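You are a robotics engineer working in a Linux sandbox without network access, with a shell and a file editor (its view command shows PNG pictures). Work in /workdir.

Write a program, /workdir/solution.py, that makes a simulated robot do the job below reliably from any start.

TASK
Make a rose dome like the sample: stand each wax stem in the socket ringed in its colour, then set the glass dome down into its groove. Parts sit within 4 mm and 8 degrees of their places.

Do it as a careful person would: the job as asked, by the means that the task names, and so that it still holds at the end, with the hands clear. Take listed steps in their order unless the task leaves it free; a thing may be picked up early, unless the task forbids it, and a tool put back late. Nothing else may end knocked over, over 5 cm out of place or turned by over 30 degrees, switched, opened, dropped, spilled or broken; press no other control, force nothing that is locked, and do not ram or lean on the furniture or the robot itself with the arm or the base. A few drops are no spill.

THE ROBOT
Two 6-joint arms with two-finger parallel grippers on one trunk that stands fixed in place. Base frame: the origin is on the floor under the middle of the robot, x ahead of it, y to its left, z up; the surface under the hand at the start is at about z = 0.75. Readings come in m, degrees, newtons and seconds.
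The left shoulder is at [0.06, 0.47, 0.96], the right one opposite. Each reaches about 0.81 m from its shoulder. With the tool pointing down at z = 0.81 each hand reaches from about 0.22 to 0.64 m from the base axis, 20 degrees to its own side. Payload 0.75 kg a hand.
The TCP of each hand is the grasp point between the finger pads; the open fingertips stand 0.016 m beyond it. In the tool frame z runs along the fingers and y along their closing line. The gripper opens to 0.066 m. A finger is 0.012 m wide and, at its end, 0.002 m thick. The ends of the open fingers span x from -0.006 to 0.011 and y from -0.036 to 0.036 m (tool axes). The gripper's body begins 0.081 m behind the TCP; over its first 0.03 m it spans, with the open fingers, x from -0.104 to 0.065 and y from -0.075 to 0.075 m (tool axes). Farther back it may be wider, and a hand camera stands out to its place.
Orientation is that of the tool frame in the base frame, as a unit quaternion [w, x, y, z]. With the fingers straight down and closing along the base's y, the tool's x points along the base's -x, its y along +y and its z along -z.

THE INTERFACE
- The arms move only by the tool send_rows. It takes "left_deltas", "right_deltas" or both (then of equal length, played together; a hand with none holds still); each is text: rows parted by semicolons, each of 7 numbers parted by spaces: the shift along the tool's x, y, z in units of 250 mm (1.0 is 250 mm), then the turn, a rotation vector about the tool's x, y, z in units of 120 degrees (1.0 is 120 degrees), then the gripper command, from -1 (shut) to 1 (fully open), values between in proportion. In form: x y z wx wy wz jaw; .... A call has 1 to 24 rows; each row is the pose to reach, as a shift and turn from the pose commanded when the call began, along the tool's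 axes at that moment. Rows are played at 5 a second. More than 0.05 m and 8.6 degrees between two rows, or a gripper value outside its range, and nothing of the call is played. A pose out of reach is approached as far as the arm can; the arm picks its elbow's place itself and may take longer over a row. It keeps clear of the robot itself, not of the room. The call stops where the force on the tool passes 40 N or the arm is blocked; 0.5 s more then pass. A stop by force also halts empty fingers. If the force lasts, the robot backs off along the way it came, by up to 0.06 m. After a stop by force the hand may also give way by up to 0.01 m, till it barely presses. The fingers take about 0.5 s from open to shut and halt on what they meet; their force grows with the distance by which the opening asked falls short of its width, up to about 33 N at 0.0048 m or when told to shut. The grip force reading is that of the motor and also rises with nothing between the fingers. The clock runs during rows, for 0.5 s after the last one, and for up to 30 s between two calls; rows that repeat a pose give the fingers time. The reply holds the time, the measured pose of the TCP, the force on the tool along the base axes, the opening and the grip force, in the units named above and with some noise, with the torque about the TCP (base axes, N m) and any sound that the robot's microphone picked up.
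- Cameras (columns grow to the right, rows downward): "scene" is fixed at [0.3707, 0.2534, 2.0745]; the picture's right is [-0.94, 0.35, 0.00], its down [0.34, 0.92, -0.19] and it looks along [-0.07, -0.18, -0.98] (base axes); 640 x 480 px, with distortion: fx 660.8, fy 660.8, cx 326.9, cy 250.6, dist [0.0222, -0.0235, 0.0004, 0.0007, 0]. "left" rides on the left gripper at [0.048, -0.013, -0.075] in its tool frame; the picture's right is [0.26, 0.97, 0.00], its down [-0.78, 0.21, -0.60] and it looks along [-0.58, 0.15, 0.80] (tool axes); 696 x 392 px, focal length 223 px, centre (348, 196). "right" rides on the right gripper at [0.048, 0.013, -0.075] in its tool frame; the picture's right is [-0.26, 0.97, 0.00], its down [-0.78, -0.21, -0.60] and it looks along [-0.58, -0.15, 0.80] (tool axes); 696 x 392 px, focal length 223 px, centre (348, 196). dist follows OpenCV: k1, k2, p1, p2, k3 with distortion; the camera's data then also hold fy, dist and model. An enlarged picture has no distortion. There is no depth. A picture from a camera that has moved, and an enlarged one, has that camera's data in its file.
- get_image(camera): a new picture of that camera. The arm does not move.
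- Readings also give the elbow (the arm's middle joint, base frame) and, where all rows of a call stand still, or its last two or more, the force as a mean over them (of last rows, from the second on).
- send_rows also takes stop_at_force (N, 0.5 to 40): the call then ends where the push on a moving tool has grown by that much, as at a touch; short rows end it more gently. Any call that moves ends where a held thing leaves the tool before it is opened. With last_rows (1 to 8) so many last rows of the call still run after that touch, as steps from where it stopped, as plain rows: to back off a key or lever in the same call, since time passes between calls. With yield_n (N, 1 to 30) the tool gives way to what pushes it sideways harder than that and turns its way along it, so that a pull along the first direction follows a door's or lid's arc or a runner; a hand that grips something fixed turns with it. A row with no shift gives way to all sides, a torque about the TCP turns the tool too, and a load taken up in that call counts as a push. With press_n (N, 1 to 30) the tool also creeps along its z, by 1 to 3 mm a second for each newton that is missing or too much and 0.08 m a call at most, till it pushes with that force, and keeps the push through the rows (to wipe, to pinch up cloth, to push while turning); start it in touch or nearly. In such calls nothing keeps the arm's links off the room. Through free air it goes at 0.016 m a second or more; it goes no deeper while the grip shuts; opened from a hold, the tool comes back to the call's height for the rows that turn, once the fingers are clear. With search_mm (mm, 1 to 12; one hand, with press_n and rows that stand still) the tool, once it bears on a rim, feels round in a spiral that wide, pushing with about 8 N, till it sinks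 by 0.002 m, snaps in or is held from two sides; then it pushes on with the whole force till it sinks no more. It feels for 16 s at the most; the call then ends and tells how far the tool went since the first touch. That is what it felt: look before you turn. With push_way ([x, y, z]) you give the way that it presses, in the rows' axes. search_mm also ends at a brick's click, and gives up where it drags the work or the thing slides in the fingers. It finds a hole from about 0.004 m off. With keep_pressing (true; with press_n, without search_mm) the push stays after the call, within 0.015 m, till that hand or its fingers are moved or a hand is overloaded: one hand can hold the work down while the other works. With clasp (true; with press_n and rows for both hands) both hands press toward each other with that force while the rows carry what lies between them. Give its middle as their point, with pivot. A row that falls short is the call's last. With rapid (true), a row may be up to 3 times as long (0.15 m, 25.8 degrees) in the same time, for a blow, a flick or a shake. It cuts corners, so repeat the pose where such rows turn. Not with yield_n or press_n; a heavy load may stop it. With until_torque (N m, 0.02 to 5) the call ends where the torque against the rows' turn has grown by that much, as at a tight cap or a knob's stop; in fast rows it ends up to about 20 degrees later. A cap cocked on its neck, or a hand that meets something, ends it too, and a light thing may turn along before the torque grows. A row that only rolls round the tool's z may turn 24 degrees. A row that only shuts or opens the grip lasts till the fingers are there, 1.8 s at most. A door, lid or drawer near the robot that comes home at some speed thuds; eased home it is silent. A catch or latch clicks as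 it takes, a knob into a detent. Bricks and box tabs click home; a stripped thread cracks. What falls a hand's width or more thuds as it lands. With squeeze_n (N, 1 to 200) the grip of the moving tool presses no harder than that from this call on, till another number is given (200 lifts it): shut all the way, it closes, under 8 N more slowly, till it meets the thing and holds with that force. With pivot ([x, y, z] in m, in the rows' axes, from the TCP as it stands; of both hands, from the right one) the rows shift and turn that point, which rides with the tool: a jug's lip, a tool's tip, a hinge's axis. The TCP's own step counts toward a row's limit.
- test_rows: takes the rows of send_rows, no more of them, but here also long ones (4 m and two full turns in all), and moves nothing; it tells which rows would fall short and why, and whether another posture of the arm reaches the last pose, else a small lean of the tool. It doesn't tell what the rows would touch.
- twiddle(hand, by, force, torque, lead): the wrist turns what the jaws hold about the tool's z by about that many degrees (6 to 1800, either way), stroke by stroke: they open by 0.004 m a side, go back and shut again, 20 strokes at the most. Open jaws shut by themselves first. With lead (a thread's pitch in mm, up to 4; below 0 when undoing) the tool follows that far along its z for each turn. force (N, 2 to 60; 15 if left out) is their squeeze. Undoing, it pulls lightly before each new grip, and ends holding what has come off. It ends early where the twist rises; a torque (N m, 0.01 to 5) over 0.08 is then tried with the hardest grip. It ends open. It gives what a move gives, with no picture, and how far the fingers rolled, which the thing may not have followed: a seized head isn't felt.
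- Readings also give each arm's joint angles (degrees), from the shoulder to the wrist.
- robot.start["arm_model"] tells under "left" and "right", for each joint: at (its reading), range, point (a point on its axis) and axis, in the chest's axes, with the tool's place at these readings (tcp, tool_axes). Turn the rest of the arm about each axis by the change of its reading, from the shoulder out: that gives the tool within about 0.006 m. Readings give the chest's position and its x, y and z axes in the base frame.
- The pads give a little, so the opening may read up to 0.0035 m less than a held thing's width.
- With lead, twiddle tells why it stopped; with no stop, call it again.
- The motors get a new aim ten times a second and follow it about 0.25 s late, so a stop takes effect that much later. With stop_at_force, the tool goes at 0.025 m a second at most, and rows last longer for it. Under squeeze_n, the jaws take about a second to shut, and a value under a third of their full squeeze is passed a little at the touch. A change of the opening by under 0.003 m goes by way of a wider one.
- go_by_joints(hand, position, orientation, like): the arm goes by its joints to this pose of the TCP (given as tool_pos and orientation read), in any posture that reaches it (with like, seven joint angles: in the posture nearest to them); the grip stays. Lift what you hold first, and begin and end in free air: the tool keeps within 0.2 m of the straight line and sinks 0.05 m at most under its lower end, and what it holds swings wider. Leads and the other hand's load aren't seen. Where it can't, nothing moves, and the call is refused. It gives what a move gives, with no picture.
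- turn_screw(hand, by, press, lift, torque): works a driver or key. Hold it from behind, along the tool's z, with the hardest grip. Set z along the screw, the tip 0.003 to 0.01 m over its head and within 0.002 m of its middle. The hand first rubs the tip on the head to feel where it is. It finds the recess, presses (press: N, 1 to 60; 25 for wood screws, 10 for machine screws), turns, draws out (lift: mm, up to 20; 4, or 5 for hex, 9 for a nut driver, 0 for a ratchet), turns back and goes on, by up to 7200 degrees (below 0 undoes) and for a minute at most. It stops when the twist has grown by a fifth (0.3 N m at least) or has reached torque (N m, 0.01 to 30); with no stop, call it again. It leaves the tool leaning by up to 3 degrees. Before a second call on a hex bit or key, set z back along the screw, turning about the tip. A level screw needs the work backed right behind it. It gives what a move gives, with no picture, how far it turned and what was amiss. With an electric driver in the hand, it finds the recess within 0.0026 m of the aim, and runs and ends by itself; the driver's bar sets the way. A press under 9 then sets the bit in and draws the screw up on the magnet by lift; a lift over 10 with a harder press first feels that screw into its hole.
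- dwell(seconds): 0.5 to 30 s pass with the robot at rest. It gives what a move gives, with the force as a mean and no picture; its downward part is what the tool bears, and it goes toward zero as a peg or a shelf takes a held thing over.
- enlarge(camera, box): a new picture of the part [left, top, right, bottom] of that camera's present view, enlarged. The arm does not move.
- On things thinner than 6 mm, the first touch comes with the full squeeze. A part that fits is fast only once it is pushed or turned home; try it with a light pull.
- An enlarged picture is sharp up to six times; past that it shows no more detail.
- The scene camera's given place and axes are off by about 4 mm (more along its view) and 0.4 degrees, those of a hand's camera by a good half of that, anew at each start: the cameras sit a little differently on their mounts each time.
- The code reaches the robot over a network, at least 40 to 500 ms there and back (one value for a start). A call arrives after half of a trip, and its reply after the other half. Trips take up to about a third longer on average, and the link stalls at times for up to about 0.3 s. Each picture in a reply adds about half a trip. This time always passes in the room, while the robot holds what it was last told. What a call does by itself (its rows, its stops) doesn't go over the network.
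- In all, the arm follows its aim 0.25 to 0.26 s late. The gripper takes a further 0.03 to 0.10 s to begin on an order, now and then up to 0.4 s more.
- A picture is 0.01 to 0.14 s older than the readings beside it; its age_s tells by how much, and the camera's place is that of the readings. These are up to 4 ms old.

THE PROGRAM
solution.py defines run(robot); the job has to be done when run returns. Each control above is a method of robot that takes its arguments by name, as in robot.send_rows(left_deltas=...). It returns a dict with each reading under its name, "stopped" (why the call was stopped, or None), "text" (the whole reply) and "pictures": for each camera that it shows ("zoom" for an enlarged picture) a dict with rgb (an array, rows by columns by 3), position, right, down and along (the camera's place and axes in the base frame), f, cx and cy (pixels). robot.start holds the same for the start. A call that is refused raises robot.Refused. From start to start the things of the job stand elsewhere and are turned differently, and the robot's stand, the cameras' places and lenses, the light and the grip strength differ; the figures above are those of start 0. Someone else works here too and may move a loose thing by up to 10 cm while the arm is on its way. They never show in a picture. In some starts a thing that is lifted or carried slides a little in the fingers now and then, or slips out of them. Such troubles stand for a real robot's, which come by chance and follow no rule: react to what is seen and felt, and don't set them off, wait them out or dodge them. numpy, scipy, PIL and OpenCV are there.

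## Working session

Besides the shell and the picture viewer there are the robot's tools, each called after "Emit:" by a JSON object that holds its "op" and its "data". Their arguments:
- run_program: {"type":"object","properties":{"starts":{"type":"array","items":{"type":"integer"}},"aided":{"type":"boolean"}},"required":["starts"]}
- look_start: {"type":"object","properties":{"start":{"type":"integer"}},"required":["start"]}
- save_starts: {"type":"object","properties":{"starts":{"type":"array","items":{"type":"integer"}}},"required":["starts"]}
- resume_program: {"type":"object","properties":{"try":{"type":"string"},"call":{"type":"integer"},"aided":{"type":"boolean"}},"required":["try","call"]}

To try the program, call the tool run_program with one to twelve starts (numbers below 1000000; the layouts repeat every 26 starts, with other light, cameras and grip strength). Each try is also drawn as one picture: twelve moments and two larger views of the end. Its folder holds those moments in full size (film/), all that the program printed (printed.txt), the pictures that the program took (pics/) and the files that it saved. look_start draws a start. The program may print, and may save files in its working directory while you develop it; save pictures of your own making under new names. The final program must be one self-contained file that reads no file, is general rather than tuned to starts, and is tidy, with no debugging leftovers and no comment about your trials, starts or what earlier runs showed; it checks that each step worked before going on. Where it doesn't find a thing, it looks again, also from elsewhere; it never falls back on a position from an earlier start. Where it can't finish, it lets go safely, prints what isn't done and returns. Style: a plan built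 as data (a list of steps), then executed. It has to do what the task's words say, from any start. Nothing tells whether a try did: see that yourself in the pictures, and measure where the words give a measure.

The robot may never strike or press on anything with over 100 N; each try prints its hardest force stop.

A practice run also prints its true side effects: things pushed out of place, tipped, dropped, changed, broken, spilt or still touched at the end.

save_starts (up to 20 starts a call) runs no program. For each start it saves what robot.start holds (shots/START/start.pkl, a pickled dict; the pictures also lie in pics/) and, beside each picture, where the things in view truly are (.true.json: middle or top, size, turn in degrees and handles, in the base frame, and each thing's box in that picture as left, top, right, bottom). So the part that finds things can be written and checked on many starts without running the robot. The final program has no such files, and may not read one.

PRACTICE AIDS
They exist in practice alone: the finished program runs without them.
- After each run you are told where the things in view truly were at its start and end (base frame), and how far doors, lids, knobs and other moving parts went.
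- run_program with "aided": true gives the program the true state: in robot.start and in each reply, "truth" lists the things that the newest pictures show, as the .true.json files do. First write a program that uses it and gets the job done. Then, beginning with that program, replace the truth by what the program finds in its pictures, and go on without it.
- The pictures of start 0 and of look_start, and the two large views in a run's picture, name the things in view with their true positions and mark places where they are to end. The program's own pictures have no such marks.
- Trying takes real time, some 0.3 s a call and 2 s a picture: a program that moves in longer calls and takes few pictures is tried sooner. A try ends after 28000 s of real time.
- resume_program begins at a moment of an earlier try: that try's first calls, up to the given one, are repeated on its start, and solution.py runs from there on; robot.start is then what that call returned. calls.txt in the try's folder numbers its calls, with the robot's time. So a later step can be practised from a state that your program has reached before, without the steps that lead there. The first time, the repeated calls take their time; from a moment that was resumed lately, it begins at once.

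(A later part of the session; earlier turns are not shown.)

View /workdir/dev/ov0.png

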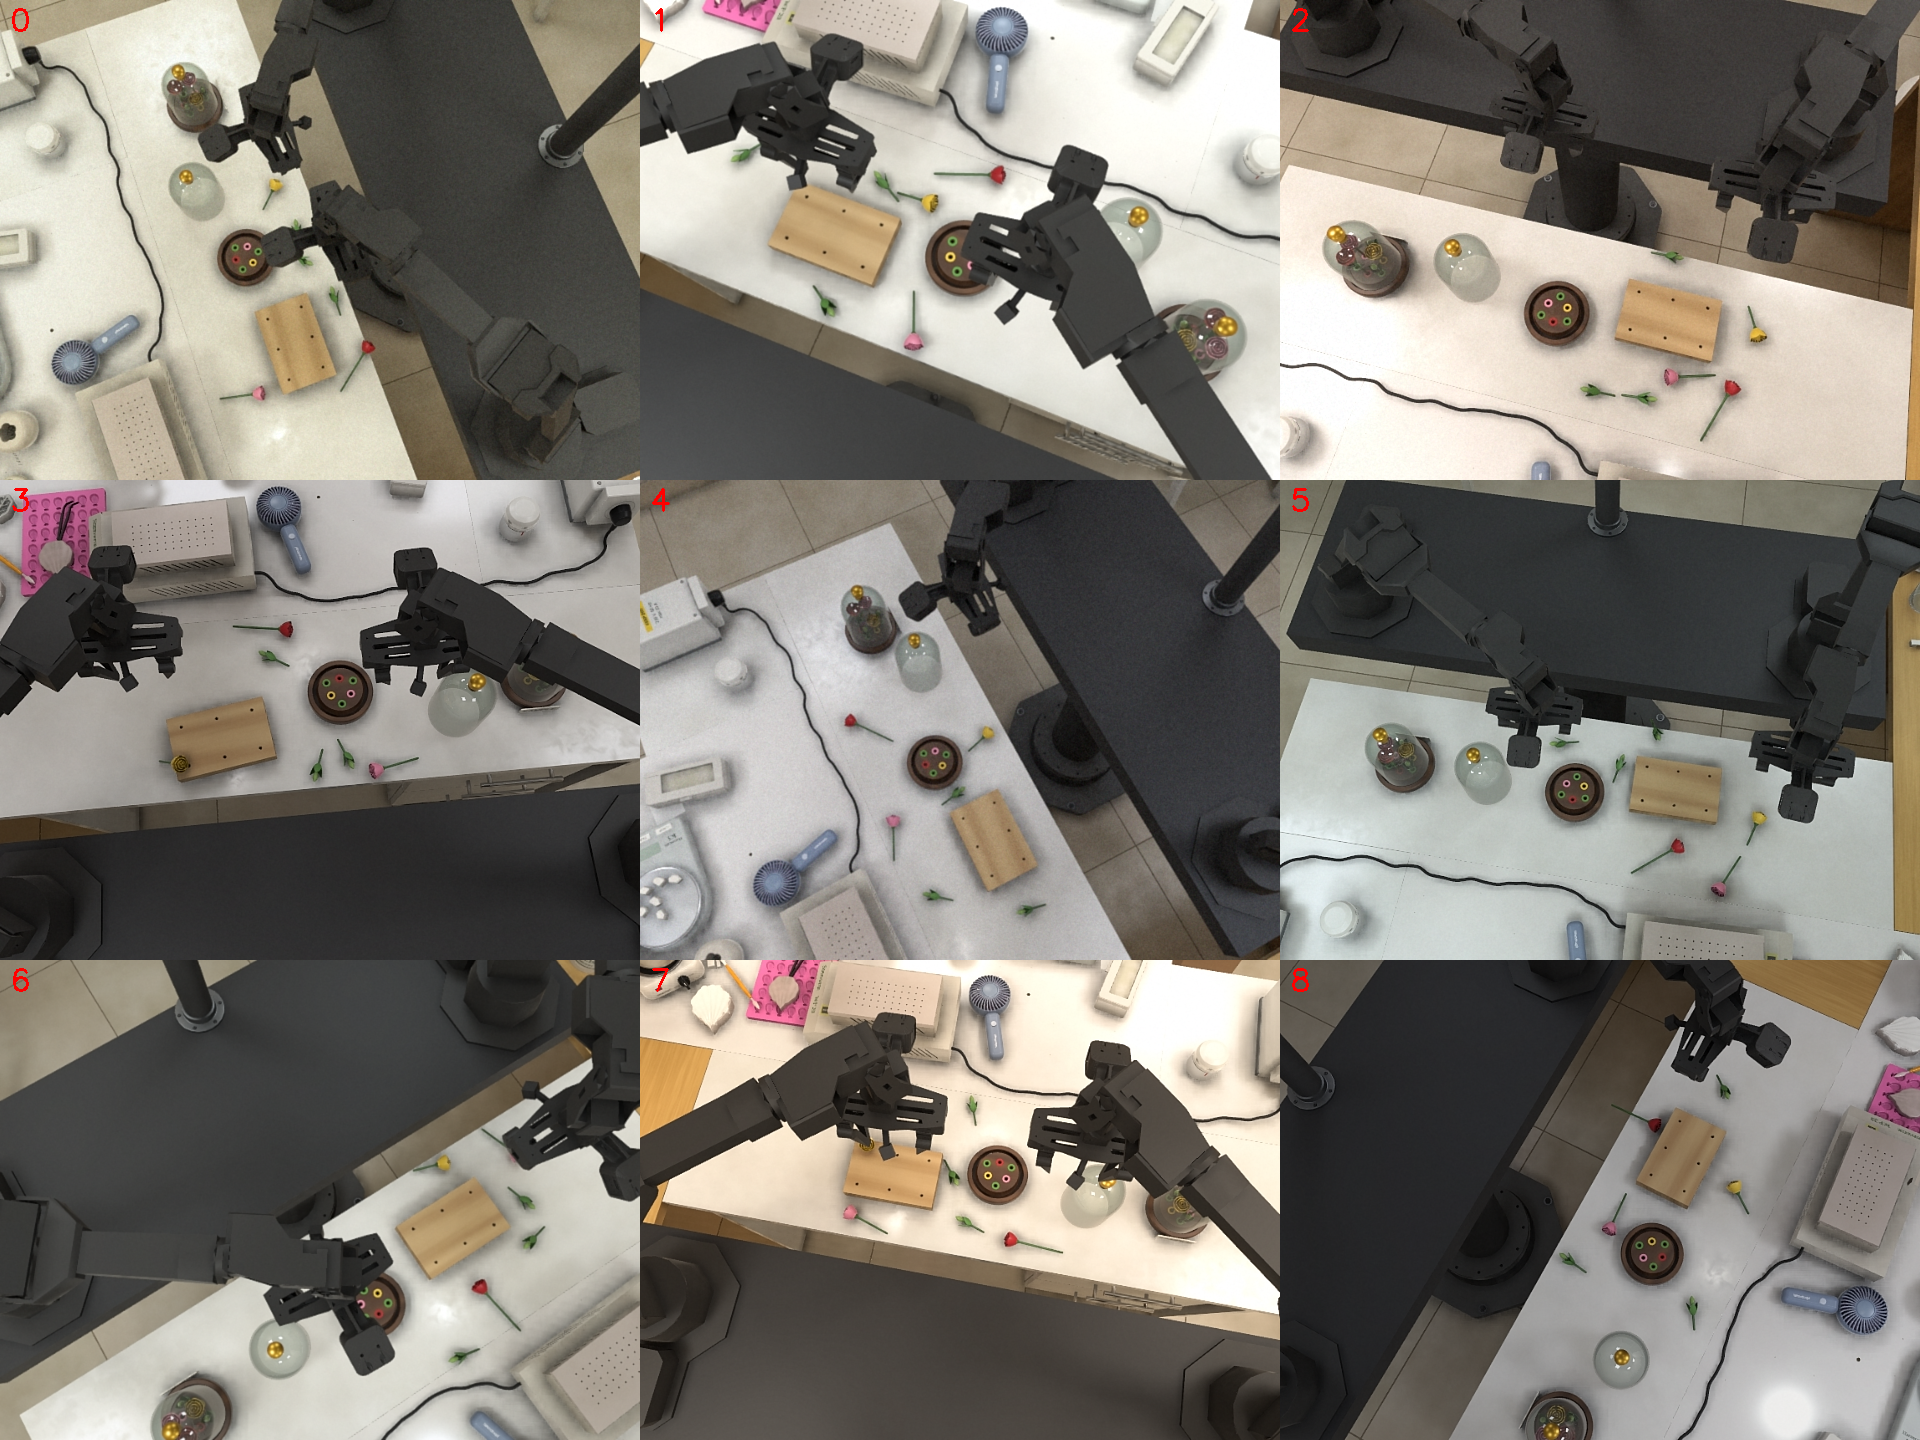

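View /workdir/dev/ov1.png

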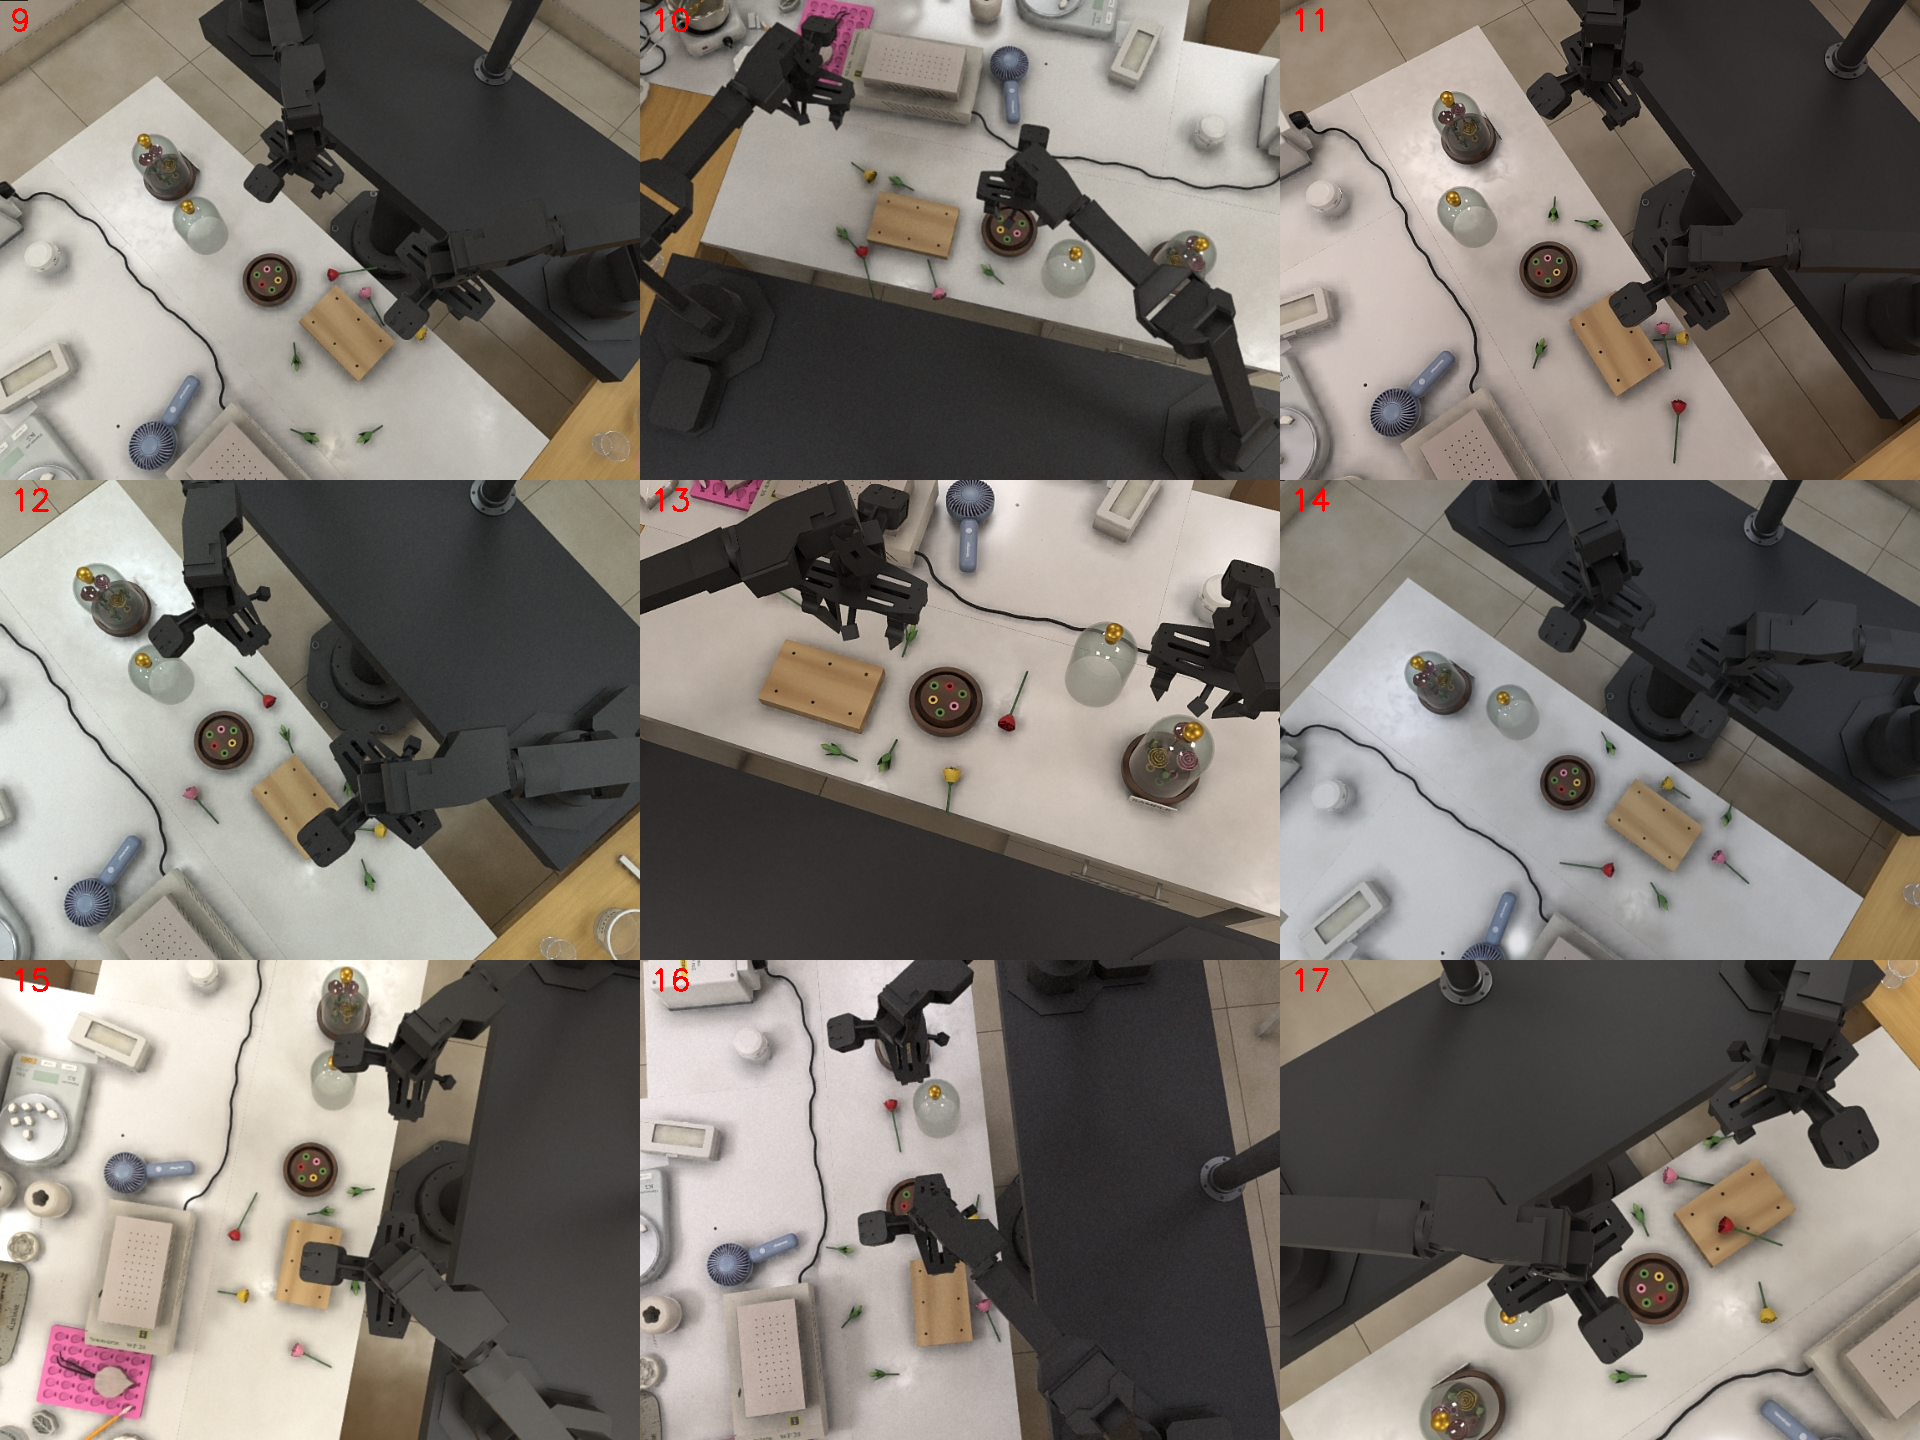

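View /workdir/dev/ov2.png

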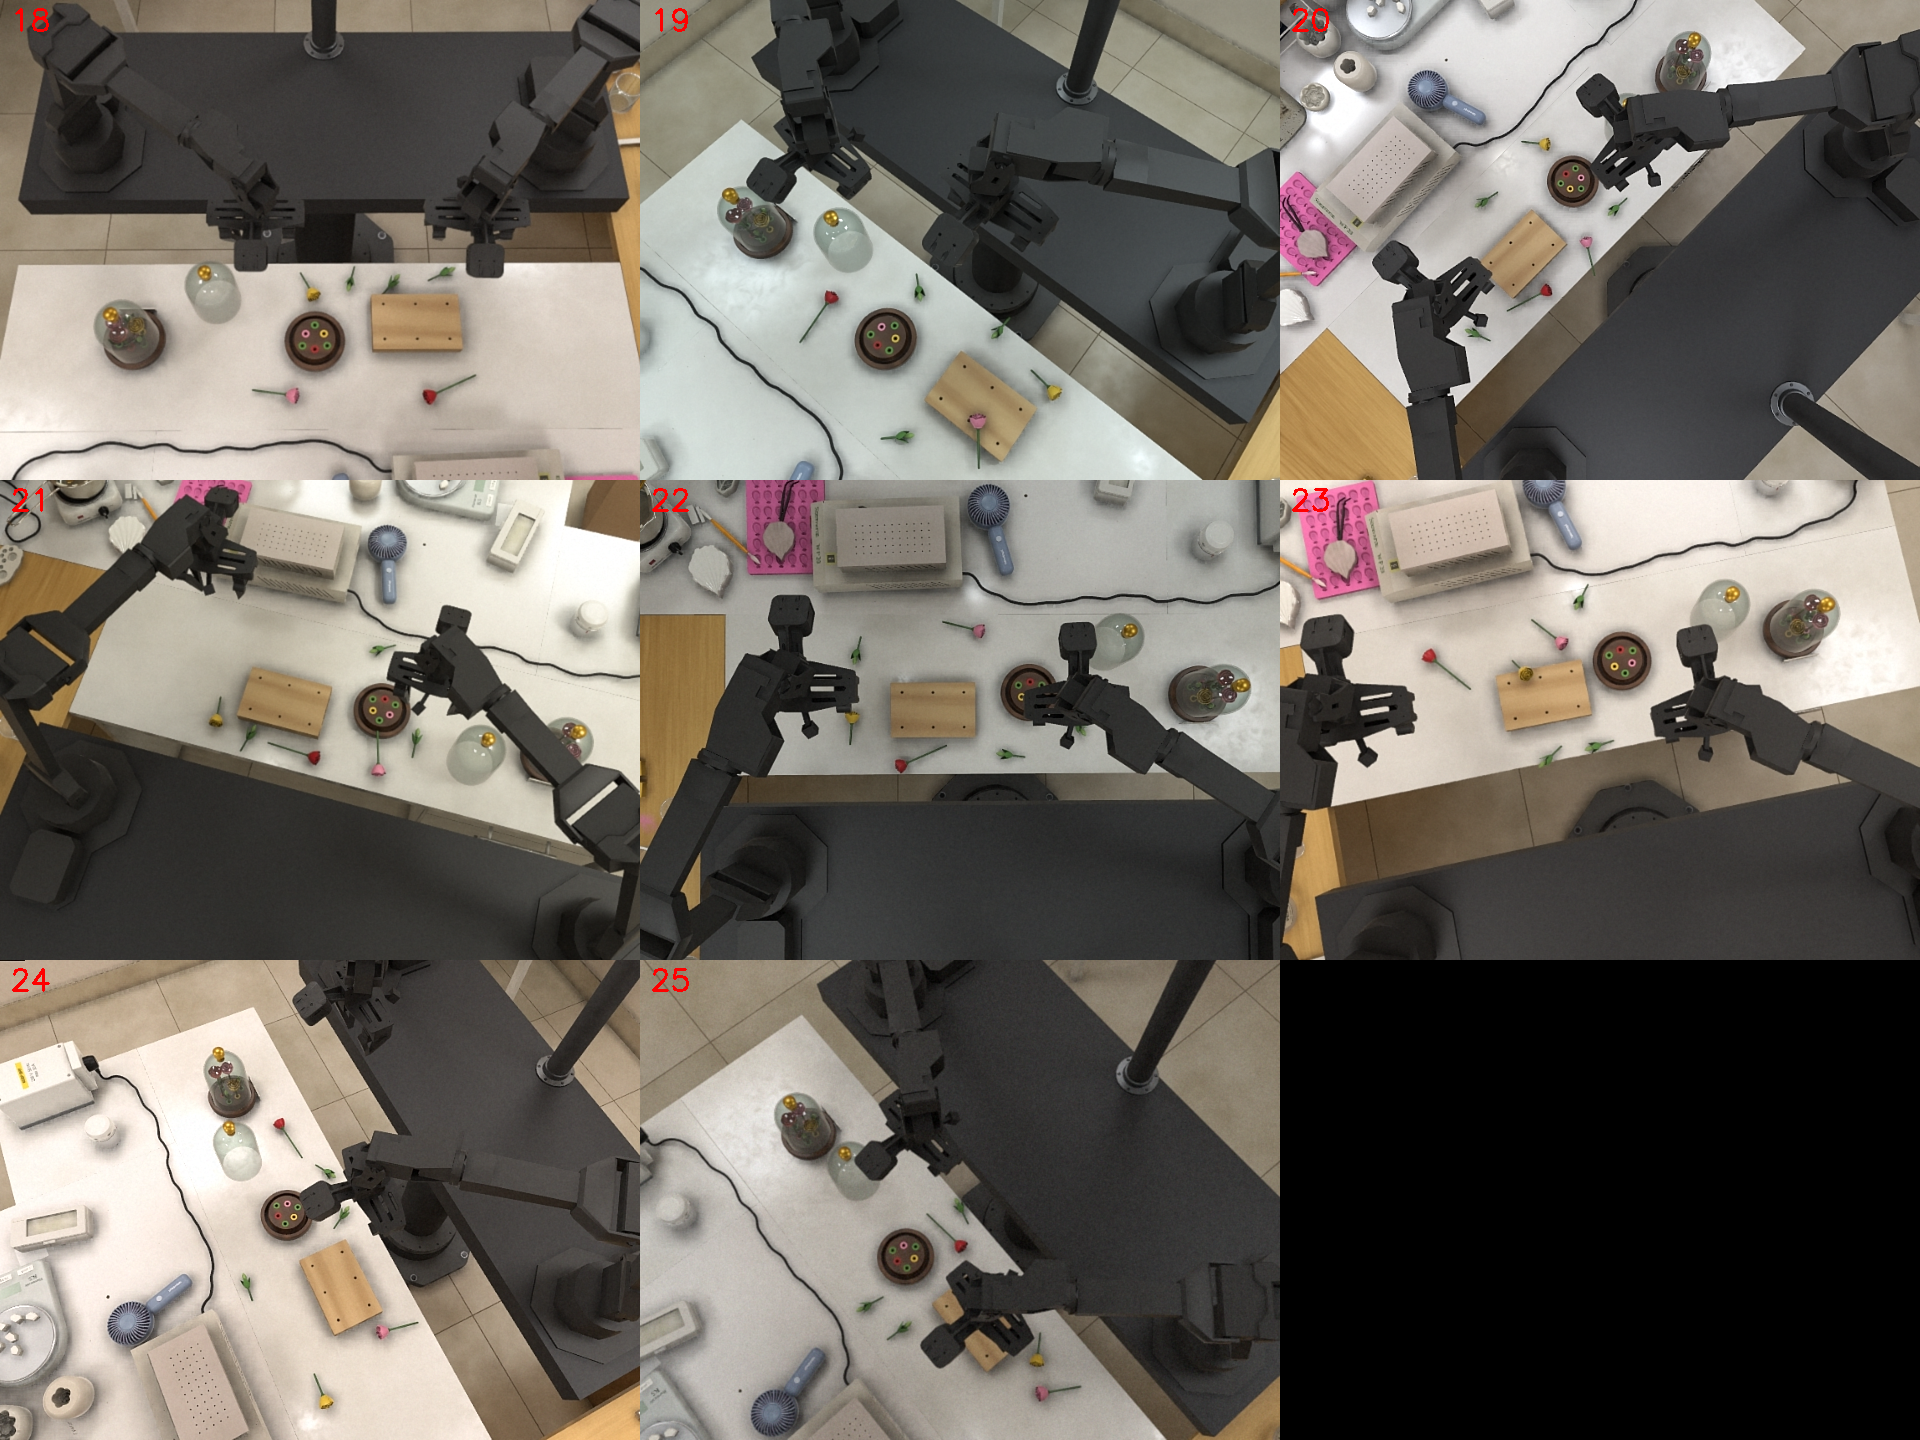

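```bash
cd /workdir; cat > dev/base0.py <<'E'
import numpy as np, cv2, time, pickle, os
from scipy.spatial.transform import Rotation as Rot

def quat_R(q): return Rot.from_quat([q[1],q[2],q[3],q[0]]).as_matrix()
def R_quat(R):
    q=Rot.from_matrix(R).as_quat(); return [float(q[3]),float(q[0]),float(q[1]),float(q[2])]
def proj(pic,P):
    d=np.asarray(P,float)-pic['position']
    x=d@pic['right']/(d@pic['along']); y=d@pic['down']/(d@pic['along'])
    return np.array([pic['cx']+pic['f']*x,pic['cy']+pic['f']*y])
DOWN=np.array([[-1.,0,0],[0,1,0],[0,0,-1]])
E
cat dev/base0.py > solution.py; cat >> solution.py <<'E'
def run(robot):
    s=robot.start
    print([m for m in dir(robot) if not m.startswith('_')])
    print(s.keys())
    tr=s['truth']; print(tr)
    t=time.time()
    r=robot.go_by_joints(hand='left',position=[0.3,0.5,1.05],orientation=R_quat(DOWN)); print(r['text'],r.keys(),time.time()-t)
    r=robot.get_image(camera='scene'); print(r['text'],time.time()-t)
    pic=r['pictures']['scene']
    things=r['truth'] if isinstance(r['truth'],list) else r['truth']['things']
    for th in things:
        if any(w in th['name'] for w in ('stem','sprig','plinth','dome','sample')):
            u,v=proj(pic,th['centre'])
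            z=robot.enlarge(camera='scene',box=[int(u-50),int(v-40),int(u+50),int(v+40)])
            print(th['name'],z['text'],{k:(v if k!='rgb' else v.shape) for k,v in z['pictures']['zoom'].items()},time.time()-t)
    for box in ([150,120,290,240],[300,140,410,270],[330,50,410,120],[410,30,530,100],[0,0,696,392],[200,50,500,350]):
        z=robot.enlarge(camera='right',box=box)
        print(box,{k:(v if k!='rgb' else v.shape) for k,v in z['pictures']['zoom'].items()},time.time()-t)
    r=robot.send_rows(right_deltas='0 0 0 0 0 0 -1; 0 0 0 0 0 0 -1'); print(r['text'],r['pictures'].keys(),time.time()-t)
    r=robot.test_rows(right_deltas='0 0 0.5 0 0 0 -1; -2 0 0 0 0 0 -1'); print(r)
E
```

```text
(no output)
```

Emit:
{"op": "run_program", "data": {"starts": [0], "aided": true}}

```text
start 0: the program ran to its end; ended at 7 s after 19 calls; force stops 0; side effects: none; picture: runs/004_start0/film.png
truly, at the start (base frame, m): yellow wax rose stem middle [0.356, -0.127, 0.759], turned -51.0 degrees; pink wax rose stem middle [0.541, 0.234, 0.759], turned -103.0 degrees; red wax rose stem middle [0.315, 0.259, 0.758], turned -53.0 degrees; green leaf sprig middle [0.308, 0.124, 0.756], turned -14.0 degrees; green leaf sprig middle [0.334, -0.032, 0.756], turned -17.0 degrees; green leaf sprig middle [0.345, 0.019, 0.756], turned 133.0 degrees; glass dome middle [0.491, -0.17, 0.833], turned 146.0 degrees; walnut plinth middle [0.445, -0.02, 0.764], turned -90.0 degrees; finished sample middle [0.439, -0.365, 0.838], turned -90.0 degrees; drying block middle [0.41, 0.175, 0.762], turned -90.0 degrees; warming plate cord middle [0.649, -0.24, 0.757]
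truly, at the end (base frame, m): yellow wax rose stem middle [0.356, -0.127, 0.759], turned -51.0 degrees; pink wax rose stem middle [0.541, 0.234, 0.759], turned -103.0 degrees; red wax rose stem middle [0.315, 0.259, 0.758], turned -53.0 degrees; green leaf sprig middle [0.308, 0.124, 0.756], turned -14.0 degrees; green leaf sprig middle [0.334, -0.032, 0.756], turned -17.0 degrees; green leaf sprig middle [0.345, 0.019, 0.756], turned 133.0 degrees; glass dome middle [0.491, -0.17, 0.833], turned 146.0 degrees; walnut plinth middle [0.445, -0.02, 0.764], turned -90.0 degrees; finished sample middle [0.439, -0.365, 0.838], turned -90.0 degrees; drying block middle [0.41, 0.175, 0.762], turned -90.0 degrees; warming plate cord middle [0.649, -0.24, 0.757]
03, 1.0, -0.006]
right_ft_force: [-1.1, -2.8, -2.2]
right_mean force: [-1.01, -1.41, -1.27]
right_wrist_torque: [0.18, -0.05, -0.01]
right_opening: 0.0
right_finger_force: 26.1
right_joint angles: [51.3, 13.1, 0.0, 84.4, 0.0, 83.4, 51.0]
right_elbow: [0.1391, -0.372, 1.2392]
right joints allow a turn about the tool's z of: [120.0, -220.0]
chest position: [0.0001, 0.0002, 0.96]
chest axes: [[1.0, 0.0, 0.0], [0.0, 1.0, 0.0], [0.0, 0.0, 1.0]] dict_keys([]) 16.31979775428772
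{'stopped': None, 'text': 'right hand would fall short: row 2 (row 2: the arm is stretched; short by 0.294 m and 0.0 degrees; no clear posture reaches the last pose from here)', 'right hand would fall short': 'row 2 (row 2: the arm is stretched; short by 0.294 m and 0.0 degrees; no clear posture reaches the last pose from here)', 'truth': [{'name': 'yellow wax rose stem', 'centre': [0.356, -0.127, 0.759], 'size': [0.03, 0.03, 0.07], 'yaw': -51.0, 'tilt': 78, 'foot_top_z': [0.734, 0.784]}, {'name': 'pink wax rose stem', 'centre': [0.541, 0.234, 0.759], 'size': [0.03, 0.03, 0.092], 'yaw': -103.0, 'tilt': 81, 'foot_top_z': [0.737, 0.781]}, {'name': 'red wax rose stem', 'centre': [0.315, 0.259, 0.758], 'size': [0.03, 0.03, 0.114], 'yaw': -53.0, 'tilt': 84, 'foot_top_z': [0.735, 0.781]}, {'name': 'green leaf sprig', 'centre': [0.308, 0.124, 0.756], 'size': [0.021, 0.022, 0.062], 'yaw': -14.0, 'tilt': 80, 'foot_top_z': [0.735, 0.776]}, {'name': 'green leaf sprig', 'centre': [0.334, -0.032, 0.756], 'size': [0.021, 0.022, 0.062], 'yaw': -17.0, 'tilt': 80, 'foot_top_z': [0.736, 0.775]}, {'name': 'green leaf sprig', 'centre': [0.345, 0.019, 0.756], 'size': [0.021, 0.022, 0.062], 'yaw': 133.0, 'tilt': 78, 'foot_top_z': [0.739, 0.773]}, {'name': 'glass dome', 'centre': [0.491, -0.17, 0.833], 'size': [0.094, 0.092, 0.167], 'yaw': 146.0, 'tilt': 0, 'foot_top_z': [0.75, 0.917]}, {'name': 'walnut plinth', 'centre': [0.445, -0.02, 0.764], 'size': [0.116, 0.116, 0.028], 'yaw': -90.0, 'tilt': 0, 'foot_top_z': [0.75, 0.778]}, {'name': 'finished sample', 'centre': [0.439, -0.365, 0.838], 'size': [0.116, 0.118, 0.177], 'yaw': -90.0, 'tilt': 0, 'foot_top_z': [0.75, 0.927]}, {'name': 'drying block', 'centre': [0.41, 0.175, 0.762], 'size': [0.17, 0.11, 0.025], 'yaw': -90.0, 'tilt': 0, 'foot_top_z':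 [0.75, 0.775]}, {'name': 'warming plate cord', 'centre': [0.649, -0.24, 0.757], 'corners': [[0.713, -0.558, 0.761], [0.684, 0.115, 0.78], [0.684, 0.115, 0.78], [0.674, -0.541, 0.763]], 'top_z': 0.782}], 'pictures': {}}
```

```bash
cd /workdir/runs/004_start0; ls -R . | head -80; cut -c1-700 printed.txt | grep -v "^\[{'name" | head -90; cat calls.txt | cut -c1-200
```

```text
.:
calls.txt
film
film.png
pics
printed.txt
solution.py

./film:
00_0s.png
01_0s.png
02_0s.png
03_2s.png
04_2s.png
05_2s.png
06_2s.png
07_2s.png
08_2s.png
09_7s.png
10_7s.png
11_7s.png

./pics:
000_left.json
000_left.png
000_right.json
000_right.png
000_scene.json
000_scene.png
002_scene.json
002_scene.png
003_zoom.json
003_zoom.png
004_zoom.json
004_zoom.png
005_zoom.json
005_zoom.png
006_zoom.json
006_zoom.png
007_zoom.json
007_zoom.png
008_zoom.json
008_zoom.png
009_zoom.json
009_zoom.png
010_zoom.json
010_zoom.png
011_zoom.json
011_zoom.png
012_zoom.json
012_zoom.png
013_zoom.json
013_zoom.png
014_zoom.json
014_zoom.png
015_zoom.json
015_zoom.png
016_zoom.json
016_zoom.png
017_zoom.json
017_zoom.png
['Refused', 'start']
dict_keys(['stopped', 'text', 't', 'left_tool_pos', 'left_orientation', 'left_ft_force', 'left_wrist_torque', 'left_opening', 'left_finger_force', 'left_joint angles', 'left_elbow', 'right_tool_pos', 'right_orientation', 'right_ft_force', 'right_wrist_torque', 'right_opening', 'right_finger_force', 'right_joint angles', 'right_elbow', 'chest position', 'chest axes', 'truth', 'pictures', 'arm_model'])
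t: 2.2
left_tool_pos: [0.3011, 0.4991, 1.0462]
left_orientation: [-0.009, 0.0, 1.0, -0.002]
left_ft_force: [5.3, -0.2, 2.9]
left_wrist_torque: [-0.1, 0.21, 0.01]
left_opening: 0.066
left_finger_force: 0.0
left_joint angles: [-6.9, -21.2, 0.0, 114.1, 0.1, 88.2, -7.0]
left_elbow: [0.007, 0.4638, 1.2611]
right_tool_pos: [0.3227, -0.1419, 0.9998]
right_orientation: [-0.004, -0.003, 1.0, -0.006]
right_ft_force: [0.4, 1.0, 0.0]
right_wrist_torque: [0.01, 0.06, -0.03]
right_opening: 0.066
right_finger_force: 0.0
right_joint angles: [51.3, 13.1, 0.0, 84.4, 0.0, 83.4, 51.0]
right_elbow: [0.1391, -0.372, 1.2392]
chest position: [0.0001, 0.0002, 0.96]
chest axes: [[1.0, 0.0001, 0.0], [-0.0001, 1.0, 0.0], [0.0, 0.0, 1.0]] dict_keys(['stopped', 'text', 't', 'left_tool_pos', 'left_orientation', 'left_ft_force', 'left_wrist_torque', 'left_opening', 'left_finger_force', 'left_joint angles', 'left_elbow', 'right_tool_pos', 'right_orientation', 'right_ft_force', 'right_wrist_torque', 'right_opening', 'right_finger_force', 'right_joint angles', 'right_elbow', 'chest position', 'chest axes', 'truth', 'pictures']) 1.8672852516174316
taken 2.809286594390869
yellow wax rose stem 6.00 times; it has an f, cx and cy of its own {'position': array([0.3707, 0.2534, 2.0745]), 'right': array([-0.9365,  0.3506,  0.    ]), 'down': array([ 0.3442,  0.9193, -0.1911]), 'along': array([-0.067 , -0.179 , -0.9816]), 'f': 3966.8, 'cx': 673.5, 'cy': 543.5, 'age_s': 0.102, 'rgb': (480, 640, 3)} 3.6307129859924316
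pink wax rose stem 6.02 times; it has an f, cx and cy of its own {'position': array([0.3707, 0.2534, 2.0745]), 'right': array([-0.9365,  0.3506,  0.    ]), 'down': array([ 0.3442,  0.9193, -0.1911]), 'along': array([-0.067 , -0.179 , -0.9816]), 'f': 3975.1, 'cx': 836.0, 'cy': -663.1, 'age_s': 0.102, 'rgb': (480, 640, 3)} 4.518680810928345
red wax rose stem 6.01 times; it has an f, cx and cy of its own {'position': array([0.3707, 0.2534, 2.0745]), 'right': array([-0.9365,  0.3506,  0.    ]), 'down': array([ 0.3442,  0.9193, -0.1911]), 'along': array([-0.067 , -0.179 , -0.9816]), 'f': 3971.0, 'cx': 157.3, 'cy': -482.6, 'age_s': 0.112, 'rgb': (480, 640, 3)} 5.329107999801636
green leaf sprig 6.01 times; it has an f, cx and cy of its own {'position': array([0.3707, 0.2534, 2.0745]), 'right': array([-0.9365,  0.3506,  0.    ]), 'down': array([ 0.3442,  0.9193, -0.1911]), 'along': array([-0.067 , -0.179 , -0.9816]), 'f': 3971.0, 'cx': 283.3, 'cy': -92.8, 'age_s': 0.122, 'rgb': (480, 640, 3)} 6.109745264053345
green leaf sprig 6.00 times; it has an f, cx and cy of its own {'position': array([0.3707, 0.2534, 2.0745]), 'right': array([-0.9365,  0.3506,  0.    ]), 'down': array([ 0.3442,  0.9193, -0.1911]), 'along': array([-0.067 , -0.179 , -0.9816]), 'f': 3962.7, 'cx': 517.2, 'cy': 309.4, 'age_s': 0.122, 'rgb': (480, 640, 3)} 6.920307397842407
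green leaf sprig 6.00 times; it has an f, cx and cy of its own {'position': array([0.3707, 0.2534, 2.0745]), 'right': array([-0.9365,  0.3506,  0.    ]), 'down': array([ 0.3442,  0.9193, -0.1911]), 'along': array([-0.067 , -0.179 , -0.9816]), 'f': 3966.8, 'cx': 493.3, 'cy': 159.6, 'age_s': 0.112, 'rgb': (480, 640, 3)} 7.706791162490845
glass dome 6.00 times; it has an f, cx and cy of its own {'position': array([0.3707, 0.2534, 2.0745]), 'right': array([-0.9365,  0.3506,  0.    ]), 'down': array([ 0.3442,  0.9193, -0.1911]), 'along': array([-0.067 , -0.179 , -0.9816]), 'f': 3966.8, 'cx': 1129.0, 'cy': 585.5, 'age_s': 0.101, 'rgb': (480, 640, 3)} 8.534621000289917
walnut plinth 6.00 times; it has an f, cx and cy of its own {'position': array([0.3707, 0.2534, 2.0745]), 'right': array([-0.9365,  0.3506,  0.    ]), 'down': array([ 0.3442,  0.9193, -0.1911]), 'along': array([-0.067 , -0.179 , -0.9816]), 'f': 3966.8, 'cx': 817.4, 'cy': 171.6, 'age_s': 0.091, 'rgb': (480, 640, 3)} 9.372108221054077
finished sample 6.01 times; it has an f, cx and cy of its own {'position': array([0.3707, 0.2534, 2.0745]), 'right': array([-0.9365,  0.3506,  0.    ]), 'down': array([ 0.3442,  0.9193, -0.1911]), 'along': array([-0.067 , -0.179 , -0.9816]), 'f': 3971.0, 'cx': 1165.4, 'cy': 1167.3, 'age_s': 0.081, 'rgb': (480, 640, 3)} 10.371459007263184
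[150, 120, 290, 240] {'position': array([ 0.2753, -0.1292,  1.0745]), 'right': array([ 0.2495,  0.9683, -0.0142]), 'down': array([ 0.7827, -0.193 ,  0.5918]), 'along': array([ 0.5703, -0.1588, -0.806 ]), 'f': 727.7, 'cx': 766.1, 'cy': 248.3, 'age_s': 0.024, 'rgb': (392, 696, 3)} 11.065981149673462
[300, 140, 410, 270] {'position': array([ 0.2753, -0.1292,  1.0745]), 'right': array([ 0.2495,  0.9683, -0.0142]), 'down': array([ 0.7827, -0.193 ,  0.5918]), 'along': array([ 0.5703, -0.1589, -0.806 ]), 'f': 671.7, 'cx': 326.9, 'cy': 168.9, 'age_s': 0.048, 'rgb': (392, 696, 3)} 11.759776830673218
[330, 50, 410, 120] {'position': array([ 0.2753, -0.1292,  1.0745]), 'right': array([ 0.2495,  0.9683, -0.0142]), 'down': array([ 0.7827, -0.193 ,  0.5918]), 'along': array([ 0.5703, -0.1589, -0.806 ]), 'f': 1247.5, 'cx': 224.8, 'cy': 817.6, 'age_s': 0.024, 'rgb': (392, 696, 3)} 12.378841638565063
[410, 30, 530, 100] {'position': array([ 0.2753, -0.1292,  1.0745]), 'right': array([ 0.2495,  0.9683, -0.0142]), 'down': array([ 0.7827, -0.193 ,  0.5918]), 'along': array([ 0.5703, -0.1589, -0.806 ]), 'f': 1247.5, 'cx': -335.2, 'cy': 929.6, 'age_s': 0.048, 'rgb': (392, 696, 3)} 13.038509607315063
[0, 0, 696, 392] {'position': array([ 0.2753, -0.1292,  1.0745]), 'right': array([ 0.2495,  0.9683, -0.0142]), 'down': array([ 0.7827, -0.193 ,  0.5919]), 'along': array([ 0.5703, -0.1589, -0.806 ]), 'f': 222.8, 'cx': 348.0, 'cy': 196.0, 'age_s': 0.024, 'rgb': (392, 696, 3)} 13.877534866333008
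[200, 50, 500, 350] {'position': array([ 0.2753, -0.1292,  1.0745]), 'right': array([ 0.2495,  0.9683, -0.0142]), 'down': array([ 0.7827, -0.193 ,  0.5919]), 'along': array([ 0.5703, -0.1589, -0.806 ]), 'f': 291.1, 'cx': 345.4, 'cy': 190.8, 'age_s': 0.024, 'rgb': (392, 696, 3)} 14.737365961074829
t: 6.8
left_tool_pos: [0.3007, 0.4991, 1.0457]
left_orientation: [-0.009, 0.0, 1.0, -0.002]
left_ft_force: [3.9, 0.6, 1.7]
left_mean force: [4.03, 0.54, 1.77]
left_wrist_torque: [-0.06, 0.14, 0.02]
left_opening: 0.066
left_finger_force: 0.1
left_joint angles: [-7.0, -21.3, 0.0, 114.3, 0.1, 88.1, -7.0]
left_elbow: [0.007, 0.4638, 1.2611]
right_tool_pos: [0.3228, -0.1421, 0.9997]
right_orientation: [-0.004, -0.003, 1.0, -0.006]
right_ft_force: [-1.1, -2.8, -2.2]
right_mean force: [-1.01, -1.41, -1.27]
right_wrist_torque: [0.18, -0.05, -0.01]
right_opening: 0.0
right_finger_force: 26.1
right_joint angles: [51.3, 13.1, 0.0, 84.4, 0.0, 83.4, 51.0]
right_elbow: [0.1391, -0.372, 1.2392]
right joints allow a turn about the tool's z of: [120.0, -220.0]
chest position: [0.0001, 0.0002, 0.96]
chest axes: [[1.0, 0.0, 0.0], [0.0, 1.0, 0.0], [0.0, 0.0, 1.0]] dict_keys([]) 16.31979775428772
{'stopped': None, 'text': 'right hand would fall short: row 2 (row 2: the arm is stretched; short by 0.294 m and 0.0 degrees; no clear posture reaches the last pose from here)', 'right hand would fall short': 'row 2 (row 2: the arm is stretched; short by 0.294 m and 0.0 degrees; no clear posture reaches the last pose from here)', 'truth': [{'name': 'yellow wax rose stem', 'centre': [0.356, -0.127, 0.759], 'size': [0.03, 0.03, 0.07], 'yaw': -51.0, 'tilt': 78, 'foot_top_z': [0.734, 0.784]}, {'name': 'pink wax rose stem', 'centre': [0.541, 0.234, 0.759], 'size': [0.03, 0.03, 0.092], 'yaw': -103.0, 'tilt': 81,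 'foot_top_z': [0.737, 0.781]}, {'name': 'red wax rose stem', 'centre': [0.315, 0.259, 
1 2.2 s go_by_joints
2 2.3 s get_image
3 2.5 s enlarge
4 2.7 s enlarge
5 2.9 s enlarge
6 3.1 s enlarge
7 3.3 s enlarge
8 3.5 s enlarge
9 3.7 s enlarge
10 3.9 s enlarge
11 4.1 s enlarge
12 4.3 s enlarge
13 4.5 s enlarge
14 4.7 s enlarge
15 4.9 s enlarge
16 5.1 s enlarge
17 5.3 s enlarge
18 6.8 s send_rows
19 6.9 s test_rows
```

```bash
cd /workdir; cat > dev/mont.py <<'E'
import sys,cv2,numpy as np,os
def mont(out,cols,files,scale=1.0):
    ims=[cv2.imread(f) if isinstance(f,str) else f for f in files]
    H=max(i.shape[0] for i in ims);W=max(i.shape[1] for i in ims)
    rows=(len(ims)+cols-1)//cols
    M=np.zeros((rows*H,cols*W,3),np.uint8)
    for k,i in enumerate(ims):
        i=i.copy()
        if isinstance(files[k],str): cv2.putText(i,os.path.basename(files[k])[:-4],(5,20),0,0.6,(255,0,255),2)
        M[k//cols*H:k//cols*H+i.shape[0],k%cols*W:k%cols*W+i.shape[1]]=i
    if scale!=1: M=cv2.resize(M,None,fx=scale,fy=scale,interpolation=cv2.INTER_AREA)
    cv2.imwrite(out,M)
if __name__=='__main__':
    mont('/workdir/dev/m.png',int(sys.argv[1]),sys.argv[3:],float(sys.argv[2]))
E
python3 dev/mont.py 3 1 runs/004_start0/pics/0{03,04,05,06,07,08,09,10,11}_zoom.png; cp dev/m.png dev/m1.png;  python3 dev/mont.py 2 1 runs/004_start0/pics/0{12,13,14,15}_zoom.png
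```

```text
(no output)
```

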